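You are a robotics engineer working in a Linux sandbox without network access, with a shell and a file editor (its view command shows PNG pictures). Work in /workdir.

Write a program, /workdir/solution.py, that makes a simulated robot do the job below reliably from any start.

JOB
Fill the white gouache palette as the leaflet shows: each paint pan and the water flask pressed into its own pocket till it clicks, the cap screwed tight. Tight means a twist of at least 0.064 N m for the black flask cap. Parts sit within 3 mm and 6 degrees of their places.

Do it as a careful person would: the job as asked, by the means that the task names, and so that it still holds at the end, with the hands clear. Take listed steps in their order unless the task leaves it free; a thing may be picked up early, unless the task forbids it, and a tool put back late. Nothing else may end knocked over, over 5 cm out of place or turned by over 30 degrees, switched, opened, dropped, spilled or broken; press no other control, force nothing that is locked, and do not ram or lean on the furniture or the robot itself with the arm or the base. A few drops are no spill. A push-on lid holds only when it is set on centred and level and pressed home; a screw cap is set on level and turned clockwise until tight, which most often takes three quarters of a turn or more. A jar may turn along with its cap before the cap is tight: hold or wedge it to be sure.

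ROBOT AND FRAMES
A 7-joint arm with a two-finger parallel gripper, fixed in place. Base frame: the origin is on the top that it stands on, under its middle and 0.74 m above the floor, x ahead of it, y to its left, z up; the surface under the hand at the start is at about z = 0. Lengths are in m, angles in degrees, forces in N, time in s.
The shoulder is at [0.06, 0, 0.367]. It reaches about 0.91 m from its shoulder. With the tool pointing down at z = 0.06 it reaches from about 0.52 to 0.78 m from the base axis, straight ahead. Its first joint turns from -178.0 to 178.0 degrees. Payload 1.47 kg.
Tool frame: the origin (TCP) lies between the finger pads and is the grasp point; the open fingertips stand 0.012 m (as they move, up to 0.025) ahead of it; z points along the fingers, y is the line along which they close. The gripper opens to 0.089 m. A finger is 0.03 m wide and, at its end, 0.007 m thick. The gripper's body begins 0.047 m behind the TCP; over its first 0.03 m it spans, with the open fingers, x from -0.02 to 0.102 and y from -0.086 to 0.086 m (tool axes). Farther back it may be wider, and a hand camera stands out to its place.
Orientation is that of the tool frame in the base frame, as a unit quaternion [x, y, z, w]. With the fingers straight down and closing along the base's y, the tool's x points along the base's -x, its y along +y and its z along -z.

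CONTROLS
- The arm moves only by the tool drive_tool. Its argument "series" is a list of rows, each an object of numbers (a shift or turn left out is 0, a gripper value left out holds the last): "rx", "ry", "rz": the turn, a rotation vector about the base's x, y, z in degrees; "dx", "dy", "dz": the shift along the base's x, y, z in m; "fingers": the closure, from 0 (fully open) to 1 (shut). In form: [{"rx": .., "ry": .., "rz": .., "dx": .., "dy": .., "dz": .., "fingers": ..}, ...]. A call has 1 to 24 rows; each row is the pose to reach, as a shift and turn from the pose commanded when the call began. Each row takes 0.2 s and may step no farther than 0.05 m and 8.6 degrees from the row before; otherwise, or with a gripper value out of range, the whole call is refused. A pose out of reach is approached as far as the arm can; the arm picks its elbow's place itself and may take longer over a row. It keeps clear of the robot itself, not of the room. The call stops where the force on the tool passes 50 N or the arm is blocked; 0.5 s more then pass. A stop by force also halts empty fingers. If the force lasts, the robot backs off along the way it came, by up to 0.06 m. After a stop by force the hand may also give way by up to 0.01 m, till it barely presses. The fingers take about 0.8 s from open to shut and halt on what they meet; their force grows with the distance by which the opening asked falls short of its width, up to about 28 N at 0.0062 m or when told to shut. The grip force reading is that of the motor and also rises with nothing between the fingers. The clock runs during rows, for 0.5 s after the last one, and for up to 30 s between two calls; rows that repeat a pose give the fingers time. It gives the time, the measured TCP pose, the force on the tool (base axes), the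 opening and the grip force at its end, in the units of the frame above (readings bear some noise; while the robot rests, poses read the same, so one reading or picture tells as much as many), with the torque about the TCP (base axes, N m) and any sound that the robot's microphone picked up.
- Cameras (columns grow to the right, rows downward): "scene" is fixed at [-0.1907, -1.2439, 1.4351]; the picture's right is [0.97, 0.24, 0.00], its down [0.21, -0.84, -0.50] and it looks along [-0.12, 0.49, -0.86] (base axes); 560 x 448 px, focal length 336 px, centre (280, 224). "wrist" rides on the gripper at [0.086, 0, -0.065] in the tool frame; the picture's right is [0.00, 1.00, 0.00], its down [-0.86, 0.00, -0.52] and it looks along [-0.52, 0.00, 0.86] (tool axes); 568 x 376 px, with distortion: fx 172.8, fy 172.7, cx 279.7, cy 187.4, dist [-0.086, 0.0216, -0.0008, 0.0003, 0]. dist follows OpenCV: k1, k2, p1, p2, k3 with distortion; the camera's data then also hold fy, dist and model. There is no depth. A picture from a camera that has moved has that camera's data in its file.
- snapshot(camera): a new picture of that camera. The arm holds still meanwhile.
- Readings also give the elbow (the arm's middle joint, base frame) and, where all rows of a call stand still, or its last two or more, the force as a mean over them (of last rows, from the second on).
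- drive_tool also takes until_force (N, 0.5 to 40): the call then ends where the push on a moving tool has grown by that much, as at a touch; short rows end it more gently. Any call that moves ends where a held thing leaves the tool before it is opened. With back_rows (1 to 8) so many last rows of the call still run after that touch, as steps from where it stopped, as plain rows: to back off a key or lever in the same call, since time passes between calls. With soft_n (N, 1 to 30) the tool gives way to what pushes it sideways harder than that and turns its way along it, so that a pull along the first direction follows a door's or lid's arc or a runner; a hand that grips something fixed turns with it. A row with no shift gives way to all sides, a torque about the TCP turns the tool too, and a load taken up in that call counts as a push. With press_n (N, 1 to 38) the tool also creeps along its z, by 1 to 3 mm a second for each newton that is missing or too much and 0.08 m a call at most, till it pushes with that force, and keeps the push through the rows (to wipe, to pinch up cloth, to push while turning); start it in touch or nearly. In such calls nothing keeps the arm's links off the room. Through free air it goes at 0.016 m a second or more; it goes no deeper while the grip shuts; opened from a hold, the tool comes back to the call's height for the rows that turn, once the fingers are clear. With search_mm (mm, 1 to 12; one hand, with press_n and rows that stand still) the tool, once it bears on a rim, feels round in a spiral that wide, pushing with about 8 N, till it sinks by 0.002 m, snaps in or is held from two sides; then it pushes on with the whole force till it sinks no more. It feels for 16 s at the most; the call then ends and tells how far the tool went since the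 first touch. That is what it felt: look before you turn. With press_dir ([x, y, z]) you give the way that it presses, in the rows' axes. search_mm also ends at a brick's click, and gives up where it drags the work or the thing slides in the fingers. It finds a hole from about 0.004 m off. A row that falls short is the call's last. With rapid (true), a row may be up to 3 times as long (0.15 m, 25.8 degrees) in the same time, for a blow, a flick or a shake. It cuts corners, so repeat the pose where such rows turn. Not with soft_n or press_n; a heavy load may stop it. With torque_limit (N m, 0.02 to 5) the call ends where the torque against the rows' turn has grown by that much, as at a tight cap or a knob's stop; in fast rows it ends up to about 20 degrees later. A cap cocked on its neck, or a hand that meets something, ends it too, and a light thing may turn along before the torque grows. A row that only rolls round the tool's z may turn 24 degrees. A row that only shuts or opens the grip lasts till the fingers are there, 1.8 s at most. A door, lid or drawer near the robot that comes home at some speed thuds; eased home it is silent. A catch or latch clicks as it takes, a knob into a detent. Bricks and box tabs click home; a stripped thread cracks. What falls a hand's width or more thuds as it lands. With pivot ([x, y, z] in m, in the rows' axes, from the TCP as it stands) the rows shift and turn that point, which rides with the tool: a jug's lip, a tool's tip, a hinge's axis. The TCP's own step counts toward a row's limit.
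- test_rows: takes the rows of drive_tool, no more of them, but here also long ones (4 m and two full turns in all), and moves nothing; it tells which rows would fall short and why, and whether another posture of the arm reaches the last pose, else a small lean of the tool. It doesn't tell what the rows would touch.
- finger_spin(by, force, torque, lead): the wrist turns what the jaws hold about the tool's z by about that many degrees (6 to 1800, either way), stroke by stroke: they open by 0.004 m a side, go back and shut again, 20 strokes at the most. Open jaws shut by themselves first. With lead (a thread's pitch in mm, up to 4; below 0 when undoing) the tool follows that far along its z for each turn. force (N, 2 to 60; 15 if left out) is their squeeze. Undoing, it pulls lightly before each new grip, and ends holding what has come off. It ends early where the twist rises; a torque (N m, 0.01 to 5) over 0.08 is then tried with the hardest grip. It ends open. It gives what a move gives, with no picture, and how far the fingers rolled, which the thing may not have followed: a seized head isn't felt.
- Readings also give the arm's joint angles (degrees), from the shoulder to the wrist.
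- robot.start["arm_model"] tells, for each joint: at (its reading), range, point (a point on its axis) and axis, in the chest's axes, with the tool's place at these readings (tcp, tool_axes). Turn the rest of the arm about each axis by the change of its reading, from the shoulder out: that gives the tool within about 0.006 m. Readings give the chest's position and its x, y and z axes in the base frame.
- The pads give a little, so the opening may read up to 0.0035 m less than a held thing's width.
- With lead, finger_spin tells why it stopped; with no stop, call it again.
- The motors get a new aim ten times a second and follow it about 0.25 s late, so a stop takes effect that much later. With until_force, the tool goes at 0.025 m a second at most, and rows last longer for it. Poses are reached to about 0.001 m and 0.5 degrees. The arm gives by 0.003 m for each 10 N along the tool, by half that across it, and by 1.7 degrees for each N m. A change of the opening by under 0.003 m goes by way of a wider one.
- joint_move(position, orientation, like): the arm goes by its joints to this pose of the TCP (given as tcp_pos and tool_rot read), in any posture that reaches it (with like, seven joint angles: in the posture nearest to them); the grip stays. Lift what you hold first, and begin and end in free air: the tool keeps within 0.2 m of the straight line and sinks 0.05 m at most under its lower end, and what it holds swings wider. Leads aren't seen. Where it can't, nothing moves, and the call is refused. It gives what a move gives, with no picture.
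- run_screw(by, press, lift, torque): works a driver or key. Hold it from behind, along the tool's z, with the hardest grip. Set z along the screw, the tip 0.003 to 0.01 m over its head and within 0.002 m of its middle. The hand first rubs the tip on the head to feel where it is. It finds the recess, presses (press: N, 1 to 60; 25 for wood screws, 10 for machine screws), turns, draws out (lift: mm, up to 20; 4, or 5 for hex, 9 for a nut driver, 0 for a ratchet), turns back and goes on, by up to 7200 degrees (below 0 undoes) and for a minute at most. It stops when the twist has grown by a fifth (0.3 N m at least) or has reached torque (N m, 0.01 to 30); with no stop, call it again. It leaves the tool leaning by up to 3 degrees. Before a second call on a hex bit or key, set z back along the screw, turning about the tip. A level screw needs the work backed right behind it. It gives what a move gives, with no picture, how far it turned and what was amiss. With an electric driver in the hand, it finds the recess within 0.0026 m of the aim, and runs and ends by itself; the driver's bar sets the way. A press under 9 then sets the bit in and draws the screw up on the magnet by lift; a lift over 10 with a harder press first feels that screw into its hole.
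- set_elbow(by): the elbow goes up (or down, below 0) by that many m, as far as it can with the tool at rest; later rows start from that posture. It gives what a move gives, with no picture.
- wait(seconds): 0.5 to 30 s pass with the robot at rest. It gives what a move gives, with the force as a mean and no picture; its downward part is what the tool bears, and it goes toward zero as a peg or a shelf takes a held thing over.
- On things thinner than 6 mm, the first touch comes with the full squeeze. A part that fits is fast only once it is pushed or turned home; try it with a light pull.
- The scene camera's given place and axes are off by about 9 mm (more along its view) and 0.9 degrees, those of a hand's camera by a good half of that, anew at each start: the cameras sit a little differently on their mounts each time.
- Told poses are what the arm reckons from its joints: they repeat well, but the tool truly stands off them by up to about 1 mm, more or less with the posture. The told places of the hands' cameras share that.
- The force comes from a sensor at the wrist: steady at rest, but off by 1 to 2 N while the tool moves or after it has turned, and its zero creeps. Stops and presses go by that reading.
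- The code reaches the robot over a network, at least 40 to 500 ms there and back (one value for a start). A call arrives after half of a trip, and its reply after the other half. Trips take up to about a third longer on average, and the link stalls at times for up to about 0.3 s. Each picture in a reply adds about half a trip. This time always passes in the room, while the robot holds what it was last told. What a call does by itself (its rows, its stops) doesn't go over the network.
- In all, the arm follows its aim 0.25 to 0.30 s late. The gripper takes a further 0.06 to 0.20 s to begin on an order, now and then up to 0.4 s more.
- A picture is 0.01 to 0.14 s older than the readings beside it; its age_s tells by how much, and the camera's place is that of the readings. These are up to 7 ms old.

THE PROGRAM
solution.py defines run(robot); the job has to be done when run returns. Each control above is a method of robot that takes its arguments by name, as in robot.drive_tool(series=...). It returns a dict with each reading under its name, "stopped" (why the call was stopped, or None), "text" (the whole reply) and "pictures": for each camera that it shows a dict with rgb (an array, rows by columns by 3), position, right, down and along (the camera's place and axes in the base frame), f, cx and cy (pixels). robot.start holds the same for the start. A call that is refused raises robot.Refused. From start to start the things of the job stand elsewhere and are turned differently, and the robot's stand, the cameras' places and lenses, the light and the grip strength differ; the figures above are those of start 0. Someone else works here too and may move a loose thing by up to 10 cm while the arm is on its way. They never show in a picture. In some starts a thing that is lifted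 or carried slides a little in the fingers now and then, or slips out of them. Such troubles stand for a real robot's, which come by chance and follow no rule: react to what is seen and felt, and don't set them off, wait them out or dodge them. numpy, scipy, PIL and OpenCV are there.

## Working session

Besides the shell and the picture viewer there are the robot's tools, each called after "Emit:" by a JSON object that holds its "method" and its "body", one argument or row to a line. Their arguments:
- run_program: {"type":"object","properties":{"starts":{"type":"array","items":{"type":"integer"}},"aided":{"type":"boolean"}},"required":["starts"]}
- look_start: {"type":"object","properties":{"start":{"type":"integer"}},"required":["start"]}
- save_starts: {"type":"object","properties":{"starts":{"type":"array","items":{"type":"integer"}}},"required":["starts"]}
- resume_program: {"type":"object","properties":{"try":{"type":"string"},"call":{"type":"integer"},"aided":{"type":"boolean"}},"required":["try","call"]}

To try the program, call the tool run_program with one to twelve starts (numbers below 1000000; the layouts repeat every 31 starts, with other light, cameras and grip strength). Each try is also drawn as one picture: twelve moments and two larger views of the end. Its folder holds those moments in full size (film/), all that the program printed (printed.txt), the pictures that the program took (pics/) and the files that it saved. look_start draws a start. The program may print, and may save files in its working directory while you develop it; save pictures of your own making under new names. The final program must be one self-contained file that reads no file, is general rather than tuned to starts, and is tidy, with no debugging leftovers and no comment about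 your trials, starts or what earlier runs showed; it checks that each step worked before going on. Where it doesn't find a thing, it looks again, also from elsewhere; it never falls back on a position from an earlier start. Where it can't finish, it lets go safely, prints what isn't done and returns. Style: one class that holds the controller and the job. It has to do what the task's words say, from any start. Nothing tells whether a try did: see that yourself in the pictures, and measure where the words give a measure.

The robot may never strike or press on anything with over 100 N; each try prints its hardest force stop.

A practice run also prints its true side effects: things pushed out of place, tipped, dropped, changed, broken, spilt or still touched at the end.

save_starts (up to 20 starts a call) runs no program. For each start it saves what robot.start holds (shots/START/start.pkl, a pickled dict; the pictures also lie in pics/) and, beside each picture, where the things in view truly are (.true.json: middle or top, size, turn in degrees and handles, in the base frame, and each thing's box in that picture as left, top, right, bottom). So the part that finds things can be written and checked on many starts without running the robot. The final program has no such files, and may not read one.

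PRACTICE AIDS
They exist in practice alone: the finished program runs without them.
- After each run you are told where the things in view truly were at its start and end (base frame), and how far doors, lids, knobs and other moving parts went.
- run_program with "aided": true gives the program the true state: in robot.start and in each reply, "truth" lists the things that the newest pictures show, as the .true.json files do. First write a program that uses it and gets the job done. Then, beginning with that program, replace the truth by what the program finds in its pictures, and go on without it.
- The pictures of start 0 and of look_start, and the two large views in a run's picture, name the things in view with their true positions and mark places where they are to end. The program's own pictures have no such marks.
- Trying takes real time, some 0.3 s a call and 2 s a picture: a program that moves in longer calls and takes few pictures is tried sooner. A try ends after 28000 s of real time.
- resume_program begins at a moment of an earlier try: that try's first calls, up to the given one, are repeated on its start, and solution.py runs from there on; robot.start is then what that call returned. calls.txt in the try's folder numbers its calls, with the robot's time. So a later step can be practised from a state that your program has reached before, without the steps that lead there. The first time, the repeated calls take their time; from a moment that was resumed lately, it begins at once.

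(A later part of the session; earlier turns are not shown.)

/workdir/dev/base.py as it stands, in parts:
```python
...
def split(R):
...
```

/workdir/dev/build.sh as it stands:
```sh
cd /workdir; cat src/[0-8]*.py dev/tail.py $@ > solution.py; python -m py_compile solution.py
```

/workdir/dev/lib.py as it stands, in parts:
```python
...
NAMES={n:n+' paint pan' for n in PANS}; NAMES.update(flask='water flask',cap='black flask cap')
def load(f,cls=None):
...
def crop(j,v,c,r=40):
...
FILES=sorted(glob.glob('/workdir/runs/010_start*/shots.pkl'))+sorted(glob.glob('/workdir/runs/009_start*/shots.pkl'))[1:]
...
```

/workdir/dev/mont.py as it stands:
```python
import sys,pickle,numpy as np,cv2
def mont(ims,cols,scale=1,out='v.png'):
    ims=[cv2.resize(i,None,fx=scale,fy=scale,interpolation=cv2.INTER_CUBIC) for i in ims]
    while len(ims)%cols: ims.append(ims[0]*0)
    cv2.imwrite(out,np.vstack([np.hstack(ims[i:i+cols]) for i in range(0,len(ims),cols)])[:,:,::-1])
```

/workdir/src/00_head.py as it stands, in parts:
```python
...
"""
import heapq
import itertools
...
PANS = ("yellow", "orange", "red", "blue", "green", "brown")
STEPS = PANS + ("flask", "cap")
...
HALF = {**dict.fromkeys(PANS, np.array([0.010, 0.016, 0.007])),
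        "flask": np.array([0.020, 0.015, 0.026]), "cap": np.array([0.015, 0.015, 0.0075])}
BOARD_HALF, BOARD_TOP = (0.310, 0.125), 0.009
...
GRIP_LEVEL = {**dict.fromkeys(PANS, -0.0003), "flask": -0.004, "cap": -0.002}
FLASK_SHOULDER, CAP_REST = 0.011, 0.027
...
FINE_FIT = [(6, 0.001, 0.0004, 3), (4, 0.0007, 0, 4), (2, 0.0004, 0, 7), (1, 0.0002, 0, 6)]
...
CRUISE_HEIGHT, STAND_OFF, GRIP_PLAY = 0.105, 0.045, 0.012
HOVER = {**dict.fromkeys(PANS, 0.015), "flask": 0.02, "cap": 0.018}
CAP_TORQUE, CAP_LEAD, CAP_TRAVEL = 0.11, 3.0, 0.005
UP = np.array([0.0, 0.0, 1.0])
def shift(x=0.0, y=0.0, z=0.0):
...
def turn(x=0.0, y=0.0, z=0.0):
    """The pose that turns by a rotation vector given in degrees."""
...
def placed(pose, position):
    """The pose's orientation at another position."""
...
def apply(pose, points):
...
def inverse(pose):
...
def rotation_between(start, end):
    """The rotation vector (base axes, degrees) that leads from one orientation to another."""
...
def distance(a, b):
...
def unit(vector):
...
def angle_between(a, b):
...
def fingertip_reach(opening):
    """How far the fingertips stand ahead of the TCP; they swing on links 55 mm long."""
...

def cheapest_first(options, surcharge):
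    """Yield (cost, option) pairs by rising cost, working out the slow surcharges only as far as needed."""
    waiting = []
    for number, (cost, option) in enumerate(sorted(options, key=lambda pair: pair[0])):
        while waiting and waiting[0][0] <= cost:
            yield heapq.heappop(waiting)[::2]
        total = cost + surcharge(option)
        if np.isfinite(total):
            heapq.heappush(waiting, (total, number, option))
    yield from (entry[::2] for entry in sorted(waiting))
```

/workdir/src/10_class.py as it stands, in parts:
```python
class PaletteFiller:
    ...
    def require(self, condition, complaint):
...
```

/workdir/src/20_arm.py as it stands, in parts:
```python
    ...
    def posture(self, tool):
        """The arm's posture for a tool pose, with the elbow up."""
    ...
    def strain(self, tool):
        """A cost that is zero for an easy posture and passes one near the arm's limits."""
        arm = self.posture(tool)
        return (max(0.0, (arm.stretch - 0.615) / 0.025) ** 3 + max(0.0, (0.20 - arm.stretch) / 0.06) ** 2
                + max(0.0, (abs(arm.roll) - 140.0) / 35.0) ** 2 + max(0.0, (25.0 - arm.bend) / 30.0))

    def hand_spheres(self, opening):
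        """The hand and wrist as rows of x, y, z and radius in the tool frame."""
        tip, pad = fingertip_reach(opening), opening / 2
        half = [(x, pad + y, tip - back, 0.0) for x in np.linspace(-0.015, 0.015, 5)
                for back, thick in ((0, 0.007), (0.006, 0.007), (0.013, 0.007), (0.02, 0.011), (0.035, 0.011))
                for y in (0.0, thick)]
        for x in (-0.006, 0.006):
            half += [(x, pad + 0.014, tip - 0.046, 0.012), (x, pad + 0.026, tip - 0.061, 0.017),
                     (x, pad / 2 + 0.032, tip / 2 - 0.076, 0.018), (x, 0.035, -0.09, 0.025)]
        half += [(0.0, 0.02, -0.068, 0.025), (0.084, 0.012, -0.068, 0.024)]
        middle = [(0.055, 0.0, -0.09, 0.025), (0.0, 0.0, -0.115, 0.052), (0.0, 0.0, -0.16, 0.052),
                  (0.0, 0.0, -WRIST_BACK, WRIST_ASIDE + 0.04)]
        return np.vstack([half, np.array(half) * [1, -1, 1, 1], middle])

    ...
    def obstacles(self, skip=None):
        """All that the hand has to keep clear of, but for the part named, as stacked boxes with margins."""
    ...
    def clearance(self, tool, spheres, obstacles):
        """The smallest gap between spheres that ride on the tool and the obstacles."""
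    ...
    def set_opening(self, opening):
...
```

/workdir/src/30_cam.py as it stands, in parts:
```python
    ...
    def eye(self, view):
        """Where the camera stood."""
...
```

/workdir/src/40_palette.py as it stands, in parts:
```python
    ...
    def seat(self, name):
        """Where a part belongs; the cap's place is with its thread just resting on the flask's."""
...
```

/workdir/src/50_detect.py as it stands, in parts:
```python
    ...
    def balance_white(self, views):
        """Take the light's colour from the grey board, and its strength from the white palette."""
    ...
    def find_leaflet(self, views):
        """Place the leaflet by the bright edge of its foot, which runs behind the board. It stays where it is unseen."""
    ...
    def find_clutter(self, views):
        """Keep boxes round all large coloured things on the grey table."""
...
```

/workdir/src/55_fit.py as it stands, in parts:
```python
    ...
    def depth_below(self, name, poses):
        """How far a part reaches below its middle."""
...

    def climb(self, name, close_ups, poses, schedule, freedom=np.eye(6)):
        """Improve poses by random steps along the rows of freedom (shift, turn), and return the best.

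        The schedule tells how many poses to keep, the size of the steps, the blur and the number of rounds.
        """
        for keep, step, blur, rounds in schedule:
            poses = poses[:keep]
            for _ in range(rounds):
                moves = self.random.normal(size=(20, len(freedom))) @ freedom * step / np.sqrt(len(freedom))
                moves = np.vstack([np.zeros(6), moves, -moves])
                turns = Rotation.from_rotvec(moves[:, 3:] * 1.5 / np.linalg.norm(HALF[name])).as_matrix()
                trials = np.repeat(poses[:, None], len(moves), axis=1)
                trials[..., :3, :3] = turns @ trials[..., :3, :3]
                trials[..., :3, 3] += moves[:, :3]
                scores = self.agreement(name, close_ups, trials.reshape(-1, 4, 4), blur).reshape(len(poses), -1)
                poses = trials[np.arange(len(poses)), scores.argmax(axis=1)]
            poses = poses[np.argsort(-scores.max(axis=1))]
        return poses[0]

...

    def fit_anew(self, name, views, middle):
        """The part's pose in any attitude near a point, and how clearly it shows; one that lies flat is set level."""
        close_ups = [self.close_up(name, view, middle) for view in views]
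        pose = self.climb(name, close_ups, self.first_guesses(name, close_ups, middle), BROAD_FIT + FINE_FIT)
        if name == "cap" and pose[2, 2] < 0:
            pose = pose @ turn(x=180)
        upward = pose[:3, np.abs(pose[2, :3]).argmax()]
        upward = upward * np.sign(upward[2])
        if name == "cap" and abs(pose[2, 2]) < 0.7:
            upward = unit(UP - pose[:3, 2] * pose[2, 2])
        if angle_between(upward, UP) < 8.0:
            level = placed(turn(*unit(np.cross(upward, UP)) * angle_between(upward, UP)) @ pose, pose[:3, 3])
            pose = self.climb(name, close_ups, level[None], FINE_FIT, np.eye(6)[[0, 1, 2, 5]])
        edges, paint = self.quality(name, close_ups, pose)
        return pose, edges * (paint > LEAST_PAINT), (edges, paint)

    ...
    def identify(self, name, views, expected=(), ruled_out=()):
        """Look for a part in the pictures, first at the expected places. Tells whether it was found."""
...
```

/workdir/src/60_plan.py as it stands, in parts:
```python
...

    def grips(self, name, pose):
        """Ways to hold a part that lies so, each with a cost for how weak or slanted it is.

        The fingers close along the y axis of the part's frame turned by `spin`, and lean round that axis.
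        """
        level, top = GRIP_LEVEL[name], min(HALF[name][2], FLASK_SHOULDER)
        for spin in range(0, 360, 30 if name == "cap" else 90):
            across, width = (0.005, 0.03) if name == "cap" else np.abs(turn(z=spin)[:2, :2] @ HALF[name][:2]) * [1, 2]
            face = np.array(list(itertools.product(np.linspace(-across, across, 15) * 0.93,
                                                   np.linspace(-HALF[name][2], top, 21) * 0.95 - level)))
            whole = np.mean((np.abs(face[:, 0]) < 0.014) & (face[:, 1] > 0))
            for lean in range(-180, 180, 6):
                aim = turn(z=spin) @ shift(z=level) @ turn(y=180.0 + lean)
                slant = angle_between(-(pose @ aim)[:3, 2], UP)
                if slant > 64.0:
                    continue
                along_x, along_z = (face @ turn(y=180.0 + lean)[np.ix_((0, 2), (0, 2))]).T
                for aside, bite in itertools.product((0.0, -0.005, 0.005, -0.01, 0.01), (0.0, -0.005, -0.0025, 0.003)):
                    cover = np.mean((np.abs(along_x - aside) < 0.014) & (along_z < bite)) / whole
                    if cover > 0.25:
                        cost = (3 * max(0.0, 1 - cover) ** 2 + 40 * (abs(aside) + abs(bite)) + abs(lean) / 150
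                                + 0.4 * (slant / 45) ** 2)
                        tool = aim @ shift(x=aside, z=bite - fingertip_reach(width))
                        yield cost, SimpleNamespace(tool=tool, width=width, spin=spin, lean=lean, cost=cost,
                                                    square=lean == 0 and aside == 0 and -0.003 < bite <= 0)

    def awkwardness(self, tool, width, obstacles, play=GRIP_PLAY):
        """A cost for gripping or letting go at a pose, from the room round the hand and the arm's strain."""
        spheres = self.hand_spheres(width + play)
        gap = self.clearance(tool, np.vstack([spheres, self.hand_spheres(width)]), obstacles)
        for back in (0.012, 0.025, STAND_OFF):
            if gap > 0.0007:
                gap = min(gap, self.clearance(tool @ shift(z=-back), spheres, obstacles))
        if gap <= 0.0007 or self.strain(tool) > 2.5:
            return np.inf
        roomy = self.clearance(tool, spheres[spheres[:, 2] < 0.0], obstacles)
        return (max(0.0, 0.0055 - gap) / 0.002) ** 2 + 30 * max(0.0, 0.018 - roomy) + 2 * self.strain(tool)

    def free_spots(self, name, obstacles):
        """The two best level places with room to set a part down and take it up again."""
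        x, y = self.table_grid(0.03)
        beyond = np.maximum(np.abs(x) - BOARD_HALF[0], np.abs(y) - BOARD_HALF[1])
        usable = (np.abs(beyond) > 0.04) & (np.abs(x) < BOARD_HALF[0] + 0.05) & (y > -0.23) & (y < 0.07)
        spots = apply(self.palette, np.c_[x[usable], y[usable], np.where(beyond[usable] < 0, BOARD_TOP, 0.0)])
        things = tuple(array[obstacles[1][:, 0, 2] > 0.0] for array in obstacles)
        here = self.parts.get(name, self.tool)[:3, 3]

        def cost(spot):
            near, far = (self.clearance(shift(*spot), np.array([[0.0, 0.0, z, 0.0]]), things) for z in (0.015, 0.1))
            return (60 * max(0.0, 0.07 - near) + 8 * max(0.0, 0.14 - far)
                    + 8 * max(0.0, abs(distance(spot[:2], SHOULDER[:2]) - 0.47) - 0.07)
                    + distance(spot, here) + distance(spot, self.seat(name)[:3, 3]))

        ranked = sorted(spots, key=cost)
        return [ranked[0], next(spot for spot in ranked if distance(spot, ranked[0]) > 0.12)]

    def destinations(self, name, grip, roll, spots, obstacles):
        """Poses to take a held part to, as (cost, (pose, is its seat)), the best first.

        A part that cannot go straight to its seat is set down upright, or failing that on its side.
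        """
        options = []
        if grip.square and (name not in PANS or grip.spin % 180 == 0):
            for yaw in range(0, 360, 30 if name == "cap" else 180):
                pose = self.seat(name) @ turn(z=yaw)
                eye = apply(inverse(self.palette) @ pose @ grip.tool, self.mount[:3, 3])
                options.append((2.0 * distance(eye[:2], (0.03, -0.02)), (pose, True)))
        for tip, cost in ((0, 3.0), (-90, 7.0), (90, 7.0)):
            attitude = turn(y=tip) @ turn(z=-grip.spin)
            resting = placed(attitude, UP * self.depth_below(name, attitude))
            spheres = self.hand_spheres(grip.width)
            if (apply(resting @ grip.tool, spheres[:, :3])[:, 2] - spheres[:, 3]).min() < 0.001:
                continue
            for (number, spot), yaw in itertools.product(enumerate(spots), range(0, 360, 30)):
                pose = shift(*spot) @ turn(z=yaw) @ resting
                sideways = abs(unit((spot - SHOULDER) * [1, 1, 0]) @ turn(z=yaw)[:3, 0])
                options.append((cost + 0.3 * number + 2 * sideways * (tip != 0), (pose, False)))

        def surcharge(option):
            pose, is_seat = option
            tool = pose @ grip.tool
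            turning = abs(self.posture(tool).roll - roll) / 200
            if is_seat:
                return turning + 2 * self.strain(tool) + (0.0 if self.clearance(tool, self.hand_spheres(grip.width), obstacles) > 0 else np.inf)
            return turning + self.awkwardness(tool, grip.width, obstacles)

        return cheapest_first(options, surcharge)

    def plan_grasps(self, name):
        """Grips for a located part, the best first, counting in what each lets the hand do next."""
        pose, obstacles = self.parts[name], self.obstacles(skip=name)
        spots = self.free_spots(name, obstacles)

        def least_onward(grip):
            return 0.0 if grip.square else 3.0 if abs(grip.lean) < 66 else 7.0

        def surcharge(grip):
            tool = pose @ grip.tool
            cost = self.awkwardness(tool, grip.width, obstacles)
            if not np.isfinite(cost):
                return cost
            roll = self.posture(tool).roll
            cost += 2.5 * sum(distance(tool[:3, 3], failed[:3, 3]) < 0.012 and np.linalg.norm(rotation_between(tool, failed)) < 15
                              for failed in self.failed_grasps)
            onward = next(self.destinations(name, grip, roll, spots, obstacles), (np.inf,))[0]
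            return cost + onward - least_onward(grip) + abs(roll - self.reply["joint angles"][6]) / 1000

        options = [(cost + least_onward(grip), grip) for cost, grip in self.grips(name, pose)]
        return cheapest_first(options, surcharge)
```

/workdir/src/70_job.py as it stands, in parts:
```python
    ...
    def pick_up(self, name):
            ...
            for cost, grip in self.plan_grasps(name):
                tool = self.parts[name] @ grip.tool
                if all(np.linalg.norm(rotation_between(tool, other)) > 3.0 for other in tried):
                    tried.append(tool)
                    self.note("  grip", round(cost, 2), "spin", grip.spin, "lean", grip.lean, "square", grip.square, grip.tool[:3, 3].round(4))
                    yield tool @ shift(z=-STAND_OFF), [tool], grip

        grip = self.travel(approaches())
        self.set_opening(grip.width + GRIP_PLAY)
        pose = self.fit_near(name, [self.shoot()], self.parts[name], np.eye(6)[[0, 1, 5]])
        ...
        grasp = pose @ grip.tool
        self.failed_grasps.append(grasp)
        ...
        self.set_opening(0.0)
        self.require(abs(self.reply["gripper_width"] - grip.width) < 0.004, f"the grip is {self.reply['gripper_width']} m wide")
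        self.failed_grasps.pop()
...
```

```bash
cd /workdir && python - <<'EOF'
import re
p='src/20_arm.py'; s=open(p).read()
s=s.replace("max(0.0, (25.0 - arm.bend) / 30.0))","max(0.0, (20.0 - arm.bend) / 60.0))")
open(p,'w').write(s)
p='src/60_plan.py'; s=open(p).read()
s=s.replace("""                options.append((2.0 * distance(eye[:2], (0.03, -0.02)), (pose, True)))""","""                options.append((2.0 * distance(eye[:2], (0.03, -0.02)), (pose, True)))""")
s=s.replace("for tip, cost in ((0, 3.0), (-90, 7.0), (90, 7.0)):","for tip, cost in ((0, UPRIGHT_REGRIP), (-90, LYING_REGRIP), (90, LYING_REGRIP)):")
s=s.replace("return 0.0 if grip.square else 3.0 if abs(grip.lean) < 66 else 7.0","return 0.0 if grip.square else UPRIGHT_REGRIP if abs(grip.lean) < 66 else LYING_REGRIP")
s=s.replace("turning = abs(self.posture(tool).roll - roll) / 200","turning = abs(self.posture(tool).roll - roll) / 300")
s=s.replace("return turning + 2 * self.strain(tool) + (0.0 if","return turning + self.strain(tool) + (0.0 if")
s=s.replace("square=lean == 0 and aside == 0 and -0.003 < bite <= 0)","square=fits and lean == 0 and aside == 0 and -0.003 < bite <= 0)")
s=s.replace("""            for lean in range(-180, 180, 6):""","""            fits = name not in PANS or spin % 180 == 0
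            for lean in range(-180, 180, 6):""")
s=s.replace("if grip.square and (name not in PANS or grip.spin % 180 == 0):","if grip.square:")
open(p,'w').write(s)
p='src/00_head.py'; s=open(p).read()
s=s.replace("CAP_TORQUE, CAP_LEAD","UPRIGHT_REGRIP, LYING_REGRIP = 4.0, 10.0\nCAP_TORQUE, CAP_LEAD",1)
open(p,'w').write(s)
p='src/55_fit.py'; s=open(p).read()
s=s.replace('''    def climb(self, name, close_ups, poses, schedule, freedom=np.eye(6)):
        """Improve poses by random steps along the rows of freedom (shift, turn), and return the best.

        The schedule tells how many poses to keep, the size of the steps, the blur and the number of rounds.
        """''','''    def climb(self, name, close_ups, poses, schedule, freedom=np.eye(6), floor=None):
        """Improve poses by random steps along the rows of freedom (shift, turn), and return the best.

        The schedule tells how many poses to keep, the size of the steps, the blur and the number of rounds.
        With a floor, the part is kept resting at that height.
        """''')
s=s.replace('''                trials[..., :3, 3] += moves[:, :3]
''','''                trials[..., :3, 3] += moves[:, :3]
                if floor is not None:
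                    trials[..., 2, 3] = floor + self.depth_below(name, trials)
''')
s=s.replace('''        if angle_between(upward, UP) < 8.0:
            level = placed(turn(*unit(np.cross(upward, UP)) * angle_between(upward, UP)) @ pose, pose[:3, 3])
            pose = self.climb(name, close_ups, level[None], FINE_FIT, np.eye(6)[[0, 1, 2, 5]])
''','''        freedom = np.eye(6)
        if angle_between(upward, UP) < 8.0:
            pose = placed(turn(*unit(np.cross(upward, UP)) * angle_between(upward, UP)) @ pose, pose[:3, 3])
            freedom = freedom[[0, 1, 2, 5]]
        pose = self.climb(name, close_ups, pose[None], FINE_FIT, freedom, self.floor_under(name, pose))
''')
s=s.replace('''    def fit_anew(self''','''    def floor_under(self, name, pose):
        """The height of the table or the board if a part seems to rest on one of them, else None."""
        x, y, z = np.abs(apply(inverse(self.palette), pose[:3, 3]))
        beyond, foot = max(x - BOARD_HALF[0], y - BOARD_HALF[1]), z - self.depth_below(name, pose)
        floors = [0.0] * (beyond > -HALF[name].max()) + [BOARD_TOP] * (beyond < 0.003)
        floor = min(floors, key=lambda height: abs(height - foot))
        return floor if foot - floor < 0.005 else None

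    def fit_anew(self''')
open(p,'w').write(s)
EOF
sed -i 's/floors = \[0.0\] \* (beyond > -HALF\[name\].max()) + \[BOARD_TOP\] \* (beyond < 0.003)/floors = [0.0] * int(beyond > -HALF[name].max()) + [BOARD_TOP] * int(beyond < 0.003)/' src/55_fit.py
cat > dev/t_plan.py <<'EOF'
exec(open('dev/lib.py').read())
import time
for f in [f for f in FILES if len(sys.argv)<2 or f.split('start')[1].split('/')[0] in sys.argv[1:]]:
    j,vs,T=load(f); V=j.views; j.balance_white(V); j.find_leaflet(V); j.find_clutter(V); j.reply={'joint angles':[0]*7,'t':0,'gripper_width':0.04}
    for n in STEPS:
        w=[v for v in vs if v.tag==n] or V
        j.identify(n,w,[np.array(w[-1].truth[NAMES[n]]['centre'])])
    o=[]
    for n in STEPS:
        if n not in j.parts: o.append(n+' none'); continue
        t0=time.time(); txt=n[:3]
        for k in range(4):
            r=next(j.plan_grasps(n),None)
            if r is None: txt+=' NOPLAN'; break
            c,g=r; ob=j.obstacles(n); d=next(j.destinations(n,g,j.posture(j.parts[n]@g.tool).roll,j.free_spots(n,ob),ob))
            txt+=f' {c:.1f}'
            if d[1][1]: break
            tool=j.parts[n]@g.tool
            txt+=f' [T{angle_between(j.parts[n][:3,2],UP):.0f} r{np.hypot(*j.parts[n][:2,3]):.2f} spin{g.spin} lean{g.lean} c{g.cost:.1f} awk{j.awkwardness(tool,g.width,ob):.1f} st{j.strain(tool):.1f}-> T{angle_between(d[1][0][:3,2],UP):.0f} {d[0]:.1f}]'
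            j.parts[n]=d[1][0]
        o.append(txt+(f' {time.time()-t0:.0f}s' if time.time()-t0>2 else ''))
        j.parts[n]=j.seat(n)
    print(f[14:-10],' | '.join(o),flush=True)
EOF
time python dev/t_plan.py
```

```text
010_start1 yel 1.6 | ora 0.4 | red 8.1 [T0 r0.54 spin0 lean12 c2.0 awk1.9 st0.9-> T0 4.1] 0.8 2s | blu 11.1 [T31 r0.26 spin90 lean60 c2.5 awk1.1 st0.2-> T0 7.3] 0.7 | gre 0.6 | bro 0.7 | fla 0.2 | cap 5.5 [T24 r0.57 spin300 lean-12 c1.1 awk0.1 st0.0-> T0 4.2] 0.5 8s
010_start10 yel 6.8 [T24 r0.77 spin180 lean42 c2.0 awk0.4 st0.0-> T0 4.4] 0.5 4s | ora 0.7 | red 0.4 | blu 0.4 | gre 4.3 [T0 r0.49 spin90 lean-6 c0.3 awk0.0 st0.0-> T0 4.0] 0.7 3s | bro 0.6 | fla 7.8 [T90 r0.41 spin270 lean-42 c1.1 awk2.5 st1.2-> T0 4.3] 0.8 5s | cap 4.4
010_start12 yel 0.5 | ora 7.0 [T39 r0.48 spin0 lean-24 c0.9 awk1.5 st0.6-> T0 4.5] 0.5 4s | red 0.7 | blu 1.1 | gre 1.2 | bro 0.5 | fla 0.9 | cap 2.4
010_start13 yel 4.8 [T0 r0.46 spin90 lean-6 c0.3 awk0.4 st0.1-> T0 4.1] 0.9 | ora 7.5 [T29 r0.80 spin180 lean48 c2.8 awk0.0 st0.0-> T0 4.6] 0.4 3s | red 0.6 | blu 2.2 | gre 3.1 | bro 1.1 | fla 0.4 | cap 5.4 [T24 r0.75 spin60 lean30 c1.0 awk0.0 st0.0-> T0 4.4] 0.5 9s
010_start15 yel 0.5 | ora 4.8 [T0 r0.78 spin90 lean12 c0.5 awk0.0 st0.0-> T0 4.3] 0.4 6s | red 0.6 | blu 1.0 | gre 2.8 | bro 3.2 | fla 4.7 [T0 r0.85 spin0 lean30 c0.4 awk0.0 st0.0-> T0 4.3] 0.4 2s | cap 0.6
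010_start16 yel 0.4 | ora 0.6 | red 1.0 | blu 9.4 [T0 r0.27 spin90 lean0 c1.8 awk3.4 st0.4-> T0 4.1] 0.6 | gre 4.3 [T0 r0.78 spin180 lean6 c0.0 awk0.1 st0.0-> T0 4.2] 0.3 | bro 0.9 | fla 0.8 | cap 5.8 [T33 r0.76 spin120 lean36 c1.1 awk0.1 st0.0-> T0 4.6] 0.5 6s
010_start18 yel 0.4 | ora 3.2 | red 1.6 | blu 4.1 | gre 0.7 | bro 0.4 | fla 0.4 | cap 1.9
010_start2 yel 2.1 | ora 6.6 [T0 r0.85 spin0 lean30 c2.0 awk0.1 st0.1-> T0 4.5] 0.4 4s | red 5.0 [T0 r0.32 spin270 lean-6 c0.5 awk0.4 st0.2-> T0 4.0] 0.8 7s | blu 0.9 | gre 0.3 | bro 2.7 | fla 4.5 [T23 r0.76 spin180 lean30 c0.2 awk0.0 st0.0-> T0 4.3] 0.3 | cap 0.5
010_start23 yel NOPLAN | ora 10.2 [T0 r0.20 spin90 lean-24 c1.4 awk4.6 st0.1-> T0 4.2] 0.7 | red 2.8 | blu 0.5 | gre 4.9 [T26 r0.43 spin90 lean-12 c0.5 awk0.0 st0.0-> T0 4.3] 0.5 | bro 0.7 | fla 9.4 [T90 r0.36 spin90 lean48 c1.9 awk2.9 st1.3-> T0 4.4] 0.3 3s | cap 1.2
010_start9 yel 1.3 | ora 7.6 [T30 r0.77 spin270 lean48 c2.1 awk0.7 st0.3-> T0 4.8] 0.3 2s | red 4.9 [T0 r0.38 spin180 lean-18 c0.9 awk0.0 st0.0-> T0 4.0] 0.5 4s | blu 6.0 [T33 r0.32 spin270 lean-6 c0.2 awk1.7 st0.9-> T0 4.1] 0.5 11s | gre 0.4 | bro 0.6 | fla 0.3 | cap 5.1 [T0 r0.80 spin90 lean12 c0.4 awk0.3 st0.1-> T0 4.4] 0.5 11s
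009_start14 yel 0.3 | ora 11.5 [T90 r0.71 spin0 lean-78 c0.9 awk0.2 st0.1-> T90 10.3] 10.8 [T90 r0.52 spin180 lean72 c0.5 awk0.0 st0.0-> T90 10.2] 10.8 [T90 r0.52 spin180 lean72 c0.5 awk0.0 st0.0-> T90 10.2] 10.8 [T90 r0.52 spin180 lean72 c0.5 awk0.0 st0.0-> T90 10.2] 5s | red 2.2 | blu 0.6 | gre 2.2 | bro 5.3 [T0 r0.46 spin0 lean-24 c1.0 awk0.2 st0.0-> T0 4.1] 0.7 4s | fla 7.4 [T90 r0.53 spin180 lean60 c0.6 awk0.0 st0.0-> T0 6.8] 0.3 5s | cap 4.9 [T0 r0.78 spin210 lean12 c0.4 awk0.1 st0.0-> T0 4.3] 0.5 12s
009_start22 yel 1.7 | ora 2.3 | red 6.1 [T23 r0.49 spin0 lean-24 c0.9 awk0.6 st0.2-> T0 4.5] 1.0 4s | blu 1.1 | gre 0.9 | bro 1.0 | fla 4.3 [T19 r0.58 spin90 lean-12 c0.2 awk0.0 st0.0-> T0 4.0] 0.7 | cap 0.9
009_start24 yel 0.5 | ora 11.1 [T0 r0.84 spin270 lean48 c2.5 awk4.0 st1.9-> T0 4.5] 0.3 | red 6.6 [T36 r0.36 spin0 lean-30 c1.0 awk0.5 st0.2-> T0 5.0] 0.4 3s | blu 0.4 | gre 4.4 [T0 r0.70 spin180 lean0 c0.2 awk0.1 st0.0-> T0 4.0] 0.4 | bro 0.6 | fla 0.4 | cap 4.8 [T0 r0.78 spin150 lean6 c0.3 awk0.2 st0.1-> T0 4.2] 0.3 16s
real	3m37.852s
user	3m55.808s
sys	0m2.659s
```

```bash
cd /workdir && python - <<'EOF'
p='src/60_plan.py'; s=open(p).read()
old=s[s.index("        for tip, cost in ((0, UPRIGHT_REGRIP)"):s.index("            attitude = turn(y=tip)")]
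new='''        tips = [(0, UPRIGHT_REGRIP), (-90, LYING_REGRIP), (90, LYING_REGRIP)]
        tips += [(tip, UPRIGHT_REGRIP + abs(tip) / 12) for tip in (-36, -24, -12, 12, 24, 36) if name != "flask"]
        for tip, cost in tips:
'''
s=s.replace(old,new)
s=s.replace("2 * sideways * (tip != 0)","2 * sideways * (abs(tip) == 90)")
s=s.replace("A part that cannot go straight to its seat is set down upright, or failing that on its side.","A part that cannot go straight to its seat is set down upright, or so little tipped that it sinks\n        upright, or failing that on its side.")
s=s.replace("return 0.0 if grip.square else UPRIGHT_REGRIP if abs(grip.lean) < 66 else LYING_REGRIP","return 0.0 if grip.square else UPRIGHT_REGRIP if abs(grip.lean) < 90 else LYING_REGRIP")
open(p,'w').write(s)
EOF
cat > dev/t_one.py <<'EOF'
exec(open('dev/lib.py').read())
f,n=sys.argv[1:3]
j,vs,T=load(glob.glob(f'runs/*_start{f}/shots.pkl')[-1]); V=j.views; j.balance_white(V); j.find_leaflet(V); j.find_clutter(V); j.reply={'joint angles':[0]*7,'t':0,'gripper_width':0.04}
for m in STEPS:
    w=[v for v in vs if v.tag==m] or V
    j.identify(m,w,[np.array(w[-1].truth[NAMES[m]]['centre'])])
for m in STEPS: print(m,(apply(inverse(j.palette),j.parts[m][:3,3])*1e3).round(1),j.parts[m][:3,3].round(3),T[NAMES[m]]['centre'],(inverse(j.palette)@j.parts[m])[:3,2].round(2),(inverse(j.palette)@j.parts[m])[:3,1].round(2))
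print('leaflet',(inverse(j.palette)@j.leaflet)[:2].round(3))
pose=j.parts[n]; ob=j.obstacles(n); res=[]
for c,g in j.grips(n,pose):
    tool=pose@g.tool; sp=np.vstack([j.hand_spheres(g.width+GRIP_PLAY),j.hand_spheres(g.width)])
    gaps=[j.clearance(tool,sp,tuple(a[i:i+1] for a in ob)) for i in range(len(ob[0]))]
    res.append((-min(gaps),c,g.spin,g.lean,int(np.argmin(gaps)),j.strain(tool),j.awkwardness(tool,g.width,ob)))
for r in sorted(res)[:12]: print(np.round(r,4))
print(ob[1][:,0].round(3))
mont([crop(j,v,pose[:3,3],80) for v in vs if v.tag==n],'/tmp/o.png') if 0 else cv2.imwrite('/tmp/o.png',np.hstack([v.rgb for v in vs if v.tag==n][:2])[...,::-1].clip(0,255).astype(np.uint8))
EOF
python dev/t_plan.py 14; python dev/t_one.py 23 yellow
```

```text
009_start14 yel 0.3 | ora 10.6 [T90 r0.71 spin0 lean-78 c1.6 awk0.2 st0.1-> T36 8.7] 3.1 | red 2.2 | blu 0.6 | gre 2.2 | bro 5.3 [T0 r0.46 spin0 lean-24 c1.0 awk0.2 st0.0-> T0 4.1] 0.7 7s | fla 7.4 [T90 r0.53 spin180 lean60 c0.6 awk0.0 st0.0-> T0 6.8] 0.3 7s | cap 4.9 [T0 r0.78 spin210 lean12 c0.4 awk0.1 st0.0-> T0 4.3] 0.5 20s
yellow [-289.   136.8   11.9] [0.774 0.186 0.012] [0.775, 0.185, 0.011] [0.18 0.63 0.75] [-0.96  0.27  0.  ]
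orange [ 243.7 -144.4    7. ] [0.199 0.008 0.007] [0.2, 0.007, 0.007] [-0.  0.  1.] [ 0.63 -0.78  0.  ]
red [-219.1  -57.7   16. ] [0.587 0.274 0.016] [0.588, 0.274, 0.016] [-0.  0.  1.] [0.99 0.15 0.  ]
blue [-258.3 -121.9   16. ] [0.57  0.347 0.016] [0.57, 0.346, 0.016] [ 0. -0.  1.] [ 0.95 -0.32 -0.  ]
green [248.  129.9  14.6] [ 0.39  -0.189  0.015] [0.39, -0.19, 0.014] [0.03 0.44 0.9 ] [-0.58  0.74 -0.35]
brown [-268.1  -55.9   16. ] [0.623 0.307 0.016] [0.624, 0.307, 0.016] [0. 0. 1.] [ 0.97  0.26 -0.  ]
flask [  49. -160.   15.] [0.326 0.157 0.015] [0.326, 0.156, 0.015] [ 0.61 -0.8  -0.  ] [0. 0. 1.]
cap [ 120.8 -100.9   16.5] [0.317 0.064 0.017] [0.317, 0.064, 0.017] [ 0. -0.  1.] [ 0.2  -0.98 -0.  ]
leaflet [[1.    0.    0.    0.   ]
 [0.    1.    0.    0.166]]
[-9.20000e-03  2.35240e+00  0.00000e+00 -2.40000e+01  6.00000e+00
  2.54526e+01          inf]
[-9.10000e-03  2.10080e+00  0.00000e+00 -2.40000e+01  6.00000e+00
  2.73536e+01          inf]
[-9.00000e-03  1.85660e+00  0.00000e+00 -3.00000e+01  6.00000e+00
  1.93183e+01          inf]
[-8.90000e-03  2.28180e+00  0.00000e+00 -3.00000e+01  6.00000e+00
  1.66561e+01          inf]
[-8.90000e-03  2.05660e+00  0.00000e+00 -3.00000e+01  6.00000e+00
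  2.07897e+01          inf]
[-8.60000e-03  2.05660e+00  0.00000e+00 -3.00000e+01  6.00000e+00
  1.79421e+01          inf]
[-8.5000e-03  2.0029e+00  0.0000e+00 -3.6000e+01  6.0000e+00  1.3631e+01
         inf]
[-8.50000e-03  2.22750e+00  0.00000e+00 -3.60000e+01  6.00000e+00
  1.09114e+01          inf]
[-8.40000e-03  1.90080e+00  0.00000e+00 -2.40000e+01  1.20000e+01
  2.93795e+01          inf]
[-8.30000e-03  2.22750e+00  1.80000e+02  3.60000e+01  1.20000e+01
  1.09114e+01          inf]
[-8.30000e-03  1.80290e+00  0.00000e+00 -3.60000e+01  6.00000e+00
  1.26595e+01          inf]
[-8.10000e-03  2.00290e+00  0.00000e+00 -3.60000e+01  6.00000e+00
  1.17543e+01          inf]
[[ 0.     0.    -0.5  ]
 [ 0.     0.041  0.084]
 [ 0.     0.     0.033]
 [-0.095  0.17   0.5  ]
 [ 0.921  0.281  0.03 ]
 [ 0.921  0.281  0.055]
 [ 0.473  0.078 -0.046]
 [ 0.473  0.078  0.01 ]
 [ 0.473  0.078  0.008]
 [ 0.473  0.078  0.008]
 [ 0.481  0.117  0.012]
 [ 0.408  0.013  0.014]
 [ 0.716 -0.165  0.075]
 [ 0.199  0.008  0.007]
 [ 0.587  0.274  0.016]
 [ 0.57   0.347  0.016]
 [ 0.39  -0.189  0.015]
 [ 0.623  0.307  0.016]
 [ 0.326  0.157  0.015]
 [ 0.317  0.064  0.017]]
```

View /tmp/o.png

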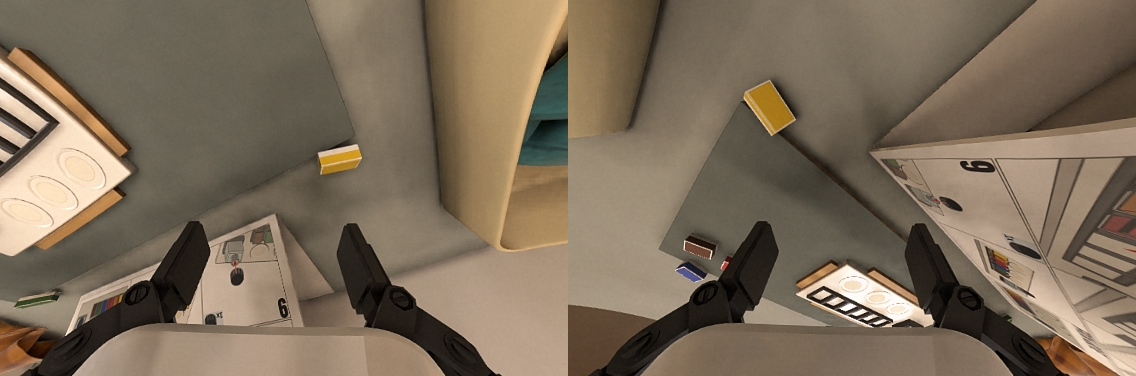

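```bash
cd /workdir && python dev/t_plan.py 23; sed -i 's/for r in sorted(res)\[:12\]: print(np.round(r,4))/np.set_printoptions(suppress=True,linewidth=200)\nfor r in sorted([r for r in res if r[5]<4])[:12]: print(np.round(r,4))/; s/^print(ob\[1\].*//' dev/t_one.py; python dev/t_one.py 23 yellow | tail -12
```

```text
010_start23 yel NOPLAN | ora 10.2 [T0 r0.20 spin90 lean-24 c1.4 awk4.6 st0.1-> T0 4.2] 0.7 | red 2.8 | blu 0.5 | gre 4.9 [T26 r0.43 spin90 lean-12 c0.5 awk0.0 st0.0-> T0 4.3] 0.5 4s | bro 0.7 | fla 9.4 [T90 r0.36 spin90 lean48 c1.9 awk2.9 st1.3-> T0 4.4] 0.3 4s | cap 1.2
[ -0.0057   2.4773 180.      60.       6.       3.5832      inf]
[ -0.0057   2.4773   0.     -60.       6.       3.5832      inf]
[ -0.0051   2.5443 180.      66.       6.       3.0733      inf]
[ -0.0051   2.5443   0.     -66.       6.       3.0733      inf]
[ -0.0044   2.5773 180.      72.       6.       2.9944      inf]
[ -0.0044   2.5773   0.     -72.       6.       2.9944      inf]
[ -0.0041   1.907  180.      60.       6.       3.4554      inf]
[ -0.0041   1.907    0.     -60.       6.       3.4554      inf]
[ -0.0036   2.6264 180.      78.       6.       3.3246      inf]
[ -0.0036   2.6264   0.     -78.       6.       3.3246      inf]
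[ -0.0034   1.7664 180.      60.       6.       3.7147      inf]
[ -0.0034   1.7664   0.     -60.       6.       3.7147      inf]
```

```bash
cd /workdir && python - <<'EOF'
p='src/60_plan.py'; s=open(p).read()
a=s.index("    def grips(self"); b=s.index("    def awkwardness(")
s=s[:a]+'''    def grips(self, name, pose):
        """Ways to hold a part that lies so, each with a cost for how weak or slanted it is.

        The fingers close along the y axis of the part's frame turned by `spin`. They lean round that axis,
        and as a last resort they meet the part's faces at a skew.
        """
        level, top = GRIP_LEVEL[name], min(HALF[name][2], FLASK_SHOULDER)
        offsets = np.array(list(itertools.product((0.0, -0.005, 0.005, -0.01, 0.01), (0.0, -0.005, -0.0025, 0.003))))
        for spin, lean in itertools.product(range(0, 360, 30 if name == "cap" else 90), range(-180, 180, 6)):
            across, width = (0.005, 0.03) if name == "cap" else np.abs(turn(z=spin)[:2, :2] @ HALF[name][:2]) * [1, 2]
            face = np.meshgrid(np.linspace(-0.93, 0.93, 15) * across, np.linspace(-HALF[name][2], top, 21) * 0.95 - level)
            face = np.reshape(face, (2, -1))
            along_x, along_z = turn(y=180.0 + lean)[np.ix_((0, 2), (0, 2))].T @ face
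            covers = np.mean((np.abs(along_x - offsets[:, :1]) < 0.014) & (along_z < offsets[:, 1:]), axis=1)
            covers /= np.mean((np.abs(face[0]) < 0.014) & (face[1] > 0))
            for skew in (0, -9, 9, -18, 18):
                aim = turn(z=spin) @ shift(z=level) @ turn(y=180.0 + lean) @ turn(x=skew)
                slant = angle_between(-(pose @ aim)[:3, 2], UP)
                for (aside, bite), cover in zip(offsets, covers):
                    if slant < 64.0 and cover > 0.25:
                        cost = (3 * max(0.0, 1 - cover) ** 2 + 40 * (abs(aside) + abs(bite)) + abs(lean) / 150
                                + 0.4 * (slant / 45) ** 2 + np.sqrt(abs(skew)))
                        square = (lean == skew == aside == 0 and -0.003 < bite <= 0
                                  and (name not in PANS or spin % 180 == 0))
                        yield cost, SimpleNamespace(tool=aim @ shift(x=aside, z=bite - fingertip_reach(width)),
                                                    width=width, play=GRIP_PLAY + abs(skew) / 3000, spin=spin,
                                                    lean=lean, square=square, kind=(width, lean, skew, aside, bite), cost=cost)

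'''+s[b:]
a=s.index("    def awkwardness("); b=s.index("    def free_spots(")
s=s[:a]+'''    def awkwardness(self, tool, grip, obstacles):
        """A cost for gripping or letting go at a pose, from the room round the hand and the arm's strain."""
        spheres = self.hand_spheres(grip.width + grip.play)
        gap = self.clearance(tool, np.vstack([spheres, self.hand_spheres(grip.width)]), obstacles)
        if gap < LEAST_GAP or self.strain(tool) > 2.5:
            return np.inf
        gap = min(gap, *(self.clearance(tool @ shift(z=-back), spheres, obstacles) for back in (0.012, 0.025, STAND_OFF)))
        if gap < LEAST_GAP:
            return np.inf
        roomy = self.clearance(tool, spheres[spheres[:, 2] < 0.0], obstacles)
        return (max(0.0, 0.0055 - gap) / 0.002) ** 2 + 30 * max(0.0, 0.018 - roomy) + 2 * self.strain(tool)

'''+s[b:]
s=s.replace("self.awkwardness(tool, grip.width, obstacles)","self.awkwardness(tool, grip, obstacles)")
s=s.replace("        return cheapest_first(options, surcharge)\n\n    def plan","        return cheapest_first(by_cost(options), surcharge)\n\n    def plan")
a=s.index("    def plan_grasps(")
s=s[:a]+'''    def plan_grasps(self, name):
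        """Grips for a located part, the best first, counting in what each lets the hand do next."""
        pose, obstacles = self.parts[name], self.obstacles(skip=name)
        spots, onward_costs = self.free_spots(name, obstacles), {}

        def least_onward(grip):
            return 0.0 if grip.square else UPRIGHT_REGRIP + max(abs(grip.lean) - 40, 0) / 16

        def taking(grip):
            tool = pose @ grip.tool
            failures = sum(distance(tool[:3, 3], failed[:3, 3]) < 0.012 and np.linalg.norm(rotation_between(tool, failed)) < 15
                           for failed in self.failed_grasps)
            return self.awkwardness(tool, grip, obstacles) + 2.5 * failures

        def bringing(grip):
            roll = self.posture(pose @ grip.tool).roll
            if grip.square or grip.kind not in onward_costs:
                onward_costs[grip.kind] = next(self.destinations(name, grip, roll, spots, obstacles), (np.inf,))[0]
            return onward_costs[grip.kind] - least_onward(grip) + abs(roll - self.reply["joint angles"][6]) / 1000

        options = by_cost((cost + least_onward(grip), grip) for cost, grip in self.grips(name, pose))
        return cheapest_first(cheapest_first(options, taking), bringing)
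'''
open(p,'w').write(s)
p='src/00_head.py'; s=open(p).read()
s=s.replace('''def cheapest_first(options, surcharge):
    """Yield (cost, option) pairs by rising cost, working out the slow surcharges only as far as needed."""
    waiting = []
    for number, (cost, option) in enumerate(sorted(options, key=lambda pair: pair[0])):''','''def by_cost(options):
    return sorted(options, key=lambda pair: pair[0])


def cheapest_first(options, surcharge):
    """Reorder sorted (cost, option) pairs by cost plus surcharge, working out surcharges only as far as needed."""
    waiting = []
    for number, (cost, option) in enumerate(options):''')
s=s.replace("UPRIGHT_REGRIP, LYING_REGRIP = 4.0, 10.0\n","UPRIGHT_REGRIP, LYING_REGRIP, LEAST_GAP = 4.0, 11.0, 0.0007\n")
open(p,'w').write(s)
p='src/30_cam.py'; s=open(p).read()
s=s.replace("cheapest_first(options, surcharge)","cheapest_first(by_cost(options), surcharge)")
open(p,'w').write(s)
p='src/70_job.py'; s=open(p).read()
s=s.replace("self.set_opening(grip.width + GRIP_PLAY)","self.set_opening(grip.width + grip.play)")
s=s.replace('''self.require(abs(self.reply["gripper_width"] - grip.width) < 0.004, f"the grip is {self.reply['gripper_width']} m wide")''','''self.require(-0.004 < self.reply["gripper_width"] - grip.width < grip.play - 0.008, f"the grip is {self.reply['gripper_width']} m wide")''')
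open(p,'w').write(s)
p='src/20_arm.py'; s=open(p).read()
s=s.replace('''    def hand_spheres(self, opening):''','''    @functools.lru_cache(maxsize=64)
    def hand_spheres(self, opening):''')
open(p,'w').write(s)
EOF
sed -i 's/^import heapq/import functools\nimport heapq/' src/00_head.py
sed -i 's/j.awkwardness(tool,g.width,ob)/j.awkwardness(tool,g,ob)/; s/spin{g.spin} lean{g.lean}/spin{g.spin} lean{g.lean} skew{g.kind[2]}/' dev/t_plan.py dev/t_one.py
time python dev/t_plan.py 23 14 24 9 1 16
```

```text
010_start1 yel 1.6 | ora 0.4 | red 8.1 [T0 r0.54 spin0 lean12 skew0 c2.0 awk1.9 st0.9-> T0 4.1] 0.8 | blu 9.4 [T31 r0.26 spin90 lean60 skew0 c2.5 awk1.1 st0.2-> T12 5.7] 0.7 3s | gre 0.6 | bro 0.7 | fla 0.2 | cap 5.5 [T24 r0.57 spin300 lean-12 skew0 c1.1 awk0.1 st0.0-> T0 4.2] 0.5 3s
010_start16 yel 0.4 | ora 0.6 | red 1.0 | blu 9.4 [T0 r0.27 spin90 lean0 skew0 c1.8 awk3.4 st0.4-> T0 4.1] 0.6 3s | gre 4.3 [T0 r0.78 spin180 lean6 skew0 c0.0 awk0.1 st0.0-> T0 4.2] 0.3 | bro 0.9 | fla 0.8 | cap 5.8 [T33 r0.76 spin120 lean36 skew0 c1.1 awk0.1 st0.0-> T0 4.6] 0.5 4s
010_start23 yel 11.5 [T41 r0.80 spin0 lean-42 skew-9 c5.0 awk1.0 st0.2-> T12 5.4] 0.6 4s | ora 10.2 [T0 r0.20 spin90 lean-24 skew0 c1.4 awk4.6 st0.1-> T0 4.2] 0.7 3s | red 2.8 | blu 0.5 | gre 4.9 [T26 r0.43 spin90 lean-12 skew0 c0.5 awk0.0 st0.0-> T0 4.3] 0.5 | bro 0.7 | fla 9.4 [T90 r0.36 spin90 lean48 skew0 c1.9 awk2.9 st1.3-> T0 4.4] 0.3 4s | cap 1.2
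010_start9 yel 1.3 | ora 7.4 [T30 r0.77 spin90 lean-48 skew0 c1.6 awk0.4 st0.2-> T12 5.3] 0.6 | red 4.9 [T0 r0.38 spin180 lean-18 skew0 c0.9 awk0.0 st0.0-> T0 4.0] 0.5 | blu 6.0 [T33 r0.32 spin270 lean-36 skew0 c0.5 awk0.4 st0.2-> T12 5.1] 0.6 4s | gre 0.4 | bro 0.6 | fla 0.3 | cap 5.1 [T0 r0.80 spin90 lean12 skew0 c0.4 awk0.3 st0.1-> T0 4.4] 0.5 3s
009_start14 yel 0.3 | ora 10.6 [T90 r0.71 spin0 lean-78 skew0 c1.6 awk0.2 st0.1-> T36 8.7] 3.1 | red 2.2 | blu 0.6 | gre 2.2 | bro 5.3 [T0 r0.46 spin0 lean-24 skew0 c1.0 awk0.2 st0.0-> T0 4.1] 0.7 | fla 7.4 [T90 r0.53 spin180 lean60 skew0 c0.6 awk0.0 st0.0-> T0 6.8] 0.3 2s | cap 4.9 [T0 r0.78 spin180 lean12 skew0 c0.6 awk0.0 st0.0-> T0 4.3] 0.5 3s
009_start24 yel 0.5 | ora 11.1 [T0 r0.84 spin270 lean48 skew0 c2.5 awk4.0 st1.9-> T0 4.5] 0.3 4s | red 6.6 [T36 r0.36 spin0 lean-30 skew0 c0.8 awk0.4 st0.2-> T12 5.3] 0.4 2s | blu 0.4 | gre 4.4 [T0 r0.70 spin180 lean0 skew0 c0.2 awk0.1 st0.0-> T0 4.0] 0.4 | bro 0.6 | fla 0.4 | cap 4.8 [T0 r0.78 spin150 lean6 skew0 c0.3 awk0.2 st0.1-> T0 4.2] 0.3 3s
real	1m21.098s
user	1m31.242s
sys	0m1.232s
```

```bash
cd /workdir && sh dev/build.sh
```

```text
(no output)
```

Emit:
{"method": "run_program", "body": {
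  "starts": [0],
  "aided": true
}}

```text
start 0: the program ran to its end; ended at 529 s after 384 calls; force stops 0; side effects: none; picture: runs/012_start0/film.png
truly, at the start (base frame, m): yellow paint pan middle [0.321, -0.153, 0.016], turned 95.0 degrees; orange paint pan middle [0.332, -0.656, 0.016], turned 58.0 degrees; red paint pan middle [0.286, -0.303, 0.016], turned -20.0 degrees; blue paint pan middle [0.405, -0.184, 0.016], turned 121.0 degrees; green paint pan middle [0.239, -0.71, 0.016], turned 14.0 degrees; brown paint pan middle [0.279, -0.109, 0.007], turned 11.0 degrees; water flask middle [0.232, -0.565, 0.035], turned -4.0 degrees; black flask cap middle [0.238, -0.655, 0.017], turned 166.0 degrees; white gouache palette middle [0.33, -0.46, 0.02], turned -90.0 degrees; gouache work board middle [0.33, -0.46, 0.008], turned -90.0 degrees; gouache set leaflet middle [0.576, -0.419, 0.133], turned -89.0 degrees
truly, at the end (base frame, m): yellow paint pan middle [0.308, -0.359, 0.026], turned 90.0 degrees; orange paint pan middle [0.309, -0.386, 0.026], turned 90.0 degrees; red paint pan middle [0.309, -0.413, 0.026], turned -89.0 degrees; blue paint pan middle [0.309, -0.44, 0.026], turned 90.0 degrees; green paint pan middle [0.309, -0.467, 0.026], turned -90.0 degrees; brown paint pan middle [0.309, -0.494, 0.026], turned 90.0 degrees; water flask middle [0.331, -0.552, 0.045], turned -89.0 degrees; black flask cap middle [0.331, -0.552, 0.067], turned 176.0 degrees; white gouache palette middle [0.331, -0.459, 0.02], turned -90.0 degrees; gouache work board middle [0.33, -0.46, 0.008], turned -90.0 degrees; gouache set leaflet middle [0.576, -0.419, 0.133], turned -89.0 degrees
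] [105. -98.  35.] 0
[419]   grip 0.52 spin 90 lean 0 square True [-0.     -0.      0.0199]
[419]   grip 0.61 spin 180 lean 0 square True [ 0.     -0.      0.0207]
[419]   grip 0.65 spin 0 lean 0 square True [-0.      0.      0.0207]
[424]    near flask 0.6 1.0
[424]   shift [0.1 0.6 0. ]
[429]   to seat 0.45 [92.  0. 45.] 0
[429]   to seat 0.57 [92.  0. 45.] 0
[429]   to spot 4.02 [  60. -180.   26.] 0
[433]   TRUE in hand [0.5 0.3 0.6] 0
[433] palette fit [-0.39  0.76  0.1  -0.32] 42 0.95
[433]   in hand expected [ 0. -0. -0.] 0.0 [0.0561] [0.34 1.  ]
[433]   in hand near [-0.8 -0.  -0.5] -0.5 [0.1026] [0.49 1.  ]
[433]   in hand far [-0.8 -0.  -0.6] -0.4 [0.1025] [0.49 1.  ]
[435]   lined up [ 0.2 -0.2 13.8] [-0.2 -0.1  0.2]
[439]   heard snap
[439]   pushed [-0.4 -0.4  0.2] [0.6, -0.3, 0.3] ['snap']
[442]    near flask 0.42 1.0
[442]   at flask [ 0.3 -0.3  0. ] [0.  0.  0.2]
[442] cap
[447]    fit cap 2 [0.6 1. ] [195. -93.  17.] 0
[447]   grip 0.5 spin 210 lean 0 square True [0.     0.     0.0252]
[447]   grip 0.53 spin 240 lean 0 square True [0.     0.     0.0252]
[447]   grip 0.53 spin 180 lean 0 square True [ 0.     -0.      0.0252]
[453]    near cap 0.69 1.0
[453]   shift [ 0.4 -0.2  0. ]
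[459]   to seat 0.19 [92.  0. 72.] 0
[459]   to seat 0.25 [92.  0. 72.] 0
[459]   to seat 0.33 [92.  0. 72.] 0
[461]   TRUE in hand [ 0.3  0.4 -0.1] 0
[461] palette fit [ 0.12 -0.01 -0.04 -0.18] 51 1.0
[461]   in hand expected [0. 0. 0.] 0.0 [0.0411] [0.46 1.  ]
[461]   in hand near [-2.  -0.   1.7] -1.5 [0.0494] [0.52 1.  ]
[461]   in hand far [-2.6  0.   2.2] -1.9 [0.0496] [0.52 1.  ]
[463]   lined up [ 0.   0.3 12.3] [-0.  -0.   0.4]
[467]   heard pop
[467]   cap touch [ 0.2 -0.1 -0.5] [0.0, -0.1, 0.4]
[525]   stopped finger_spin the twist at the wrist rose to the torque asked for
[525]   spin [-0.8  0.5 -3.6] t: 525.1 | tcp_pos: [0.3305, -0.5509, 0.0933] | tool_rot: [-0.469, 0.883, -0.009, 0.003] | force: [1.1, -0.2, 0.2] | mean force: [1.0, -0.35, 0.25] | wrist_torque: [0.04, 0.16, -0.02] | gripper_width: 0.0449 | grip_force: 0.0 | joint angles: [-51.5, 46.1, -15.0, 92.0, 16.3, 42.9, 50.2] | elbow: [0.2028, -0.201, 0.5341] | chest position: [-0.0, -0.0, 0.3668] | chest axes: [[1.0, 0.0, 0.0], [0.0, 1.0, 0.0], [0.0, 0.0, 1.0]] | fingers rolled: 676.0 | strokes: 6 | stopped: the twist at the wrist rose to the torque asked for
[527]    near cap 0.72 1.0
[527]   at cap [-0.3 -0.4  0. ] [ 0.   0.  -0.6]
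The palette is filled and the cap is tight.
cpu 36 shots 78
```

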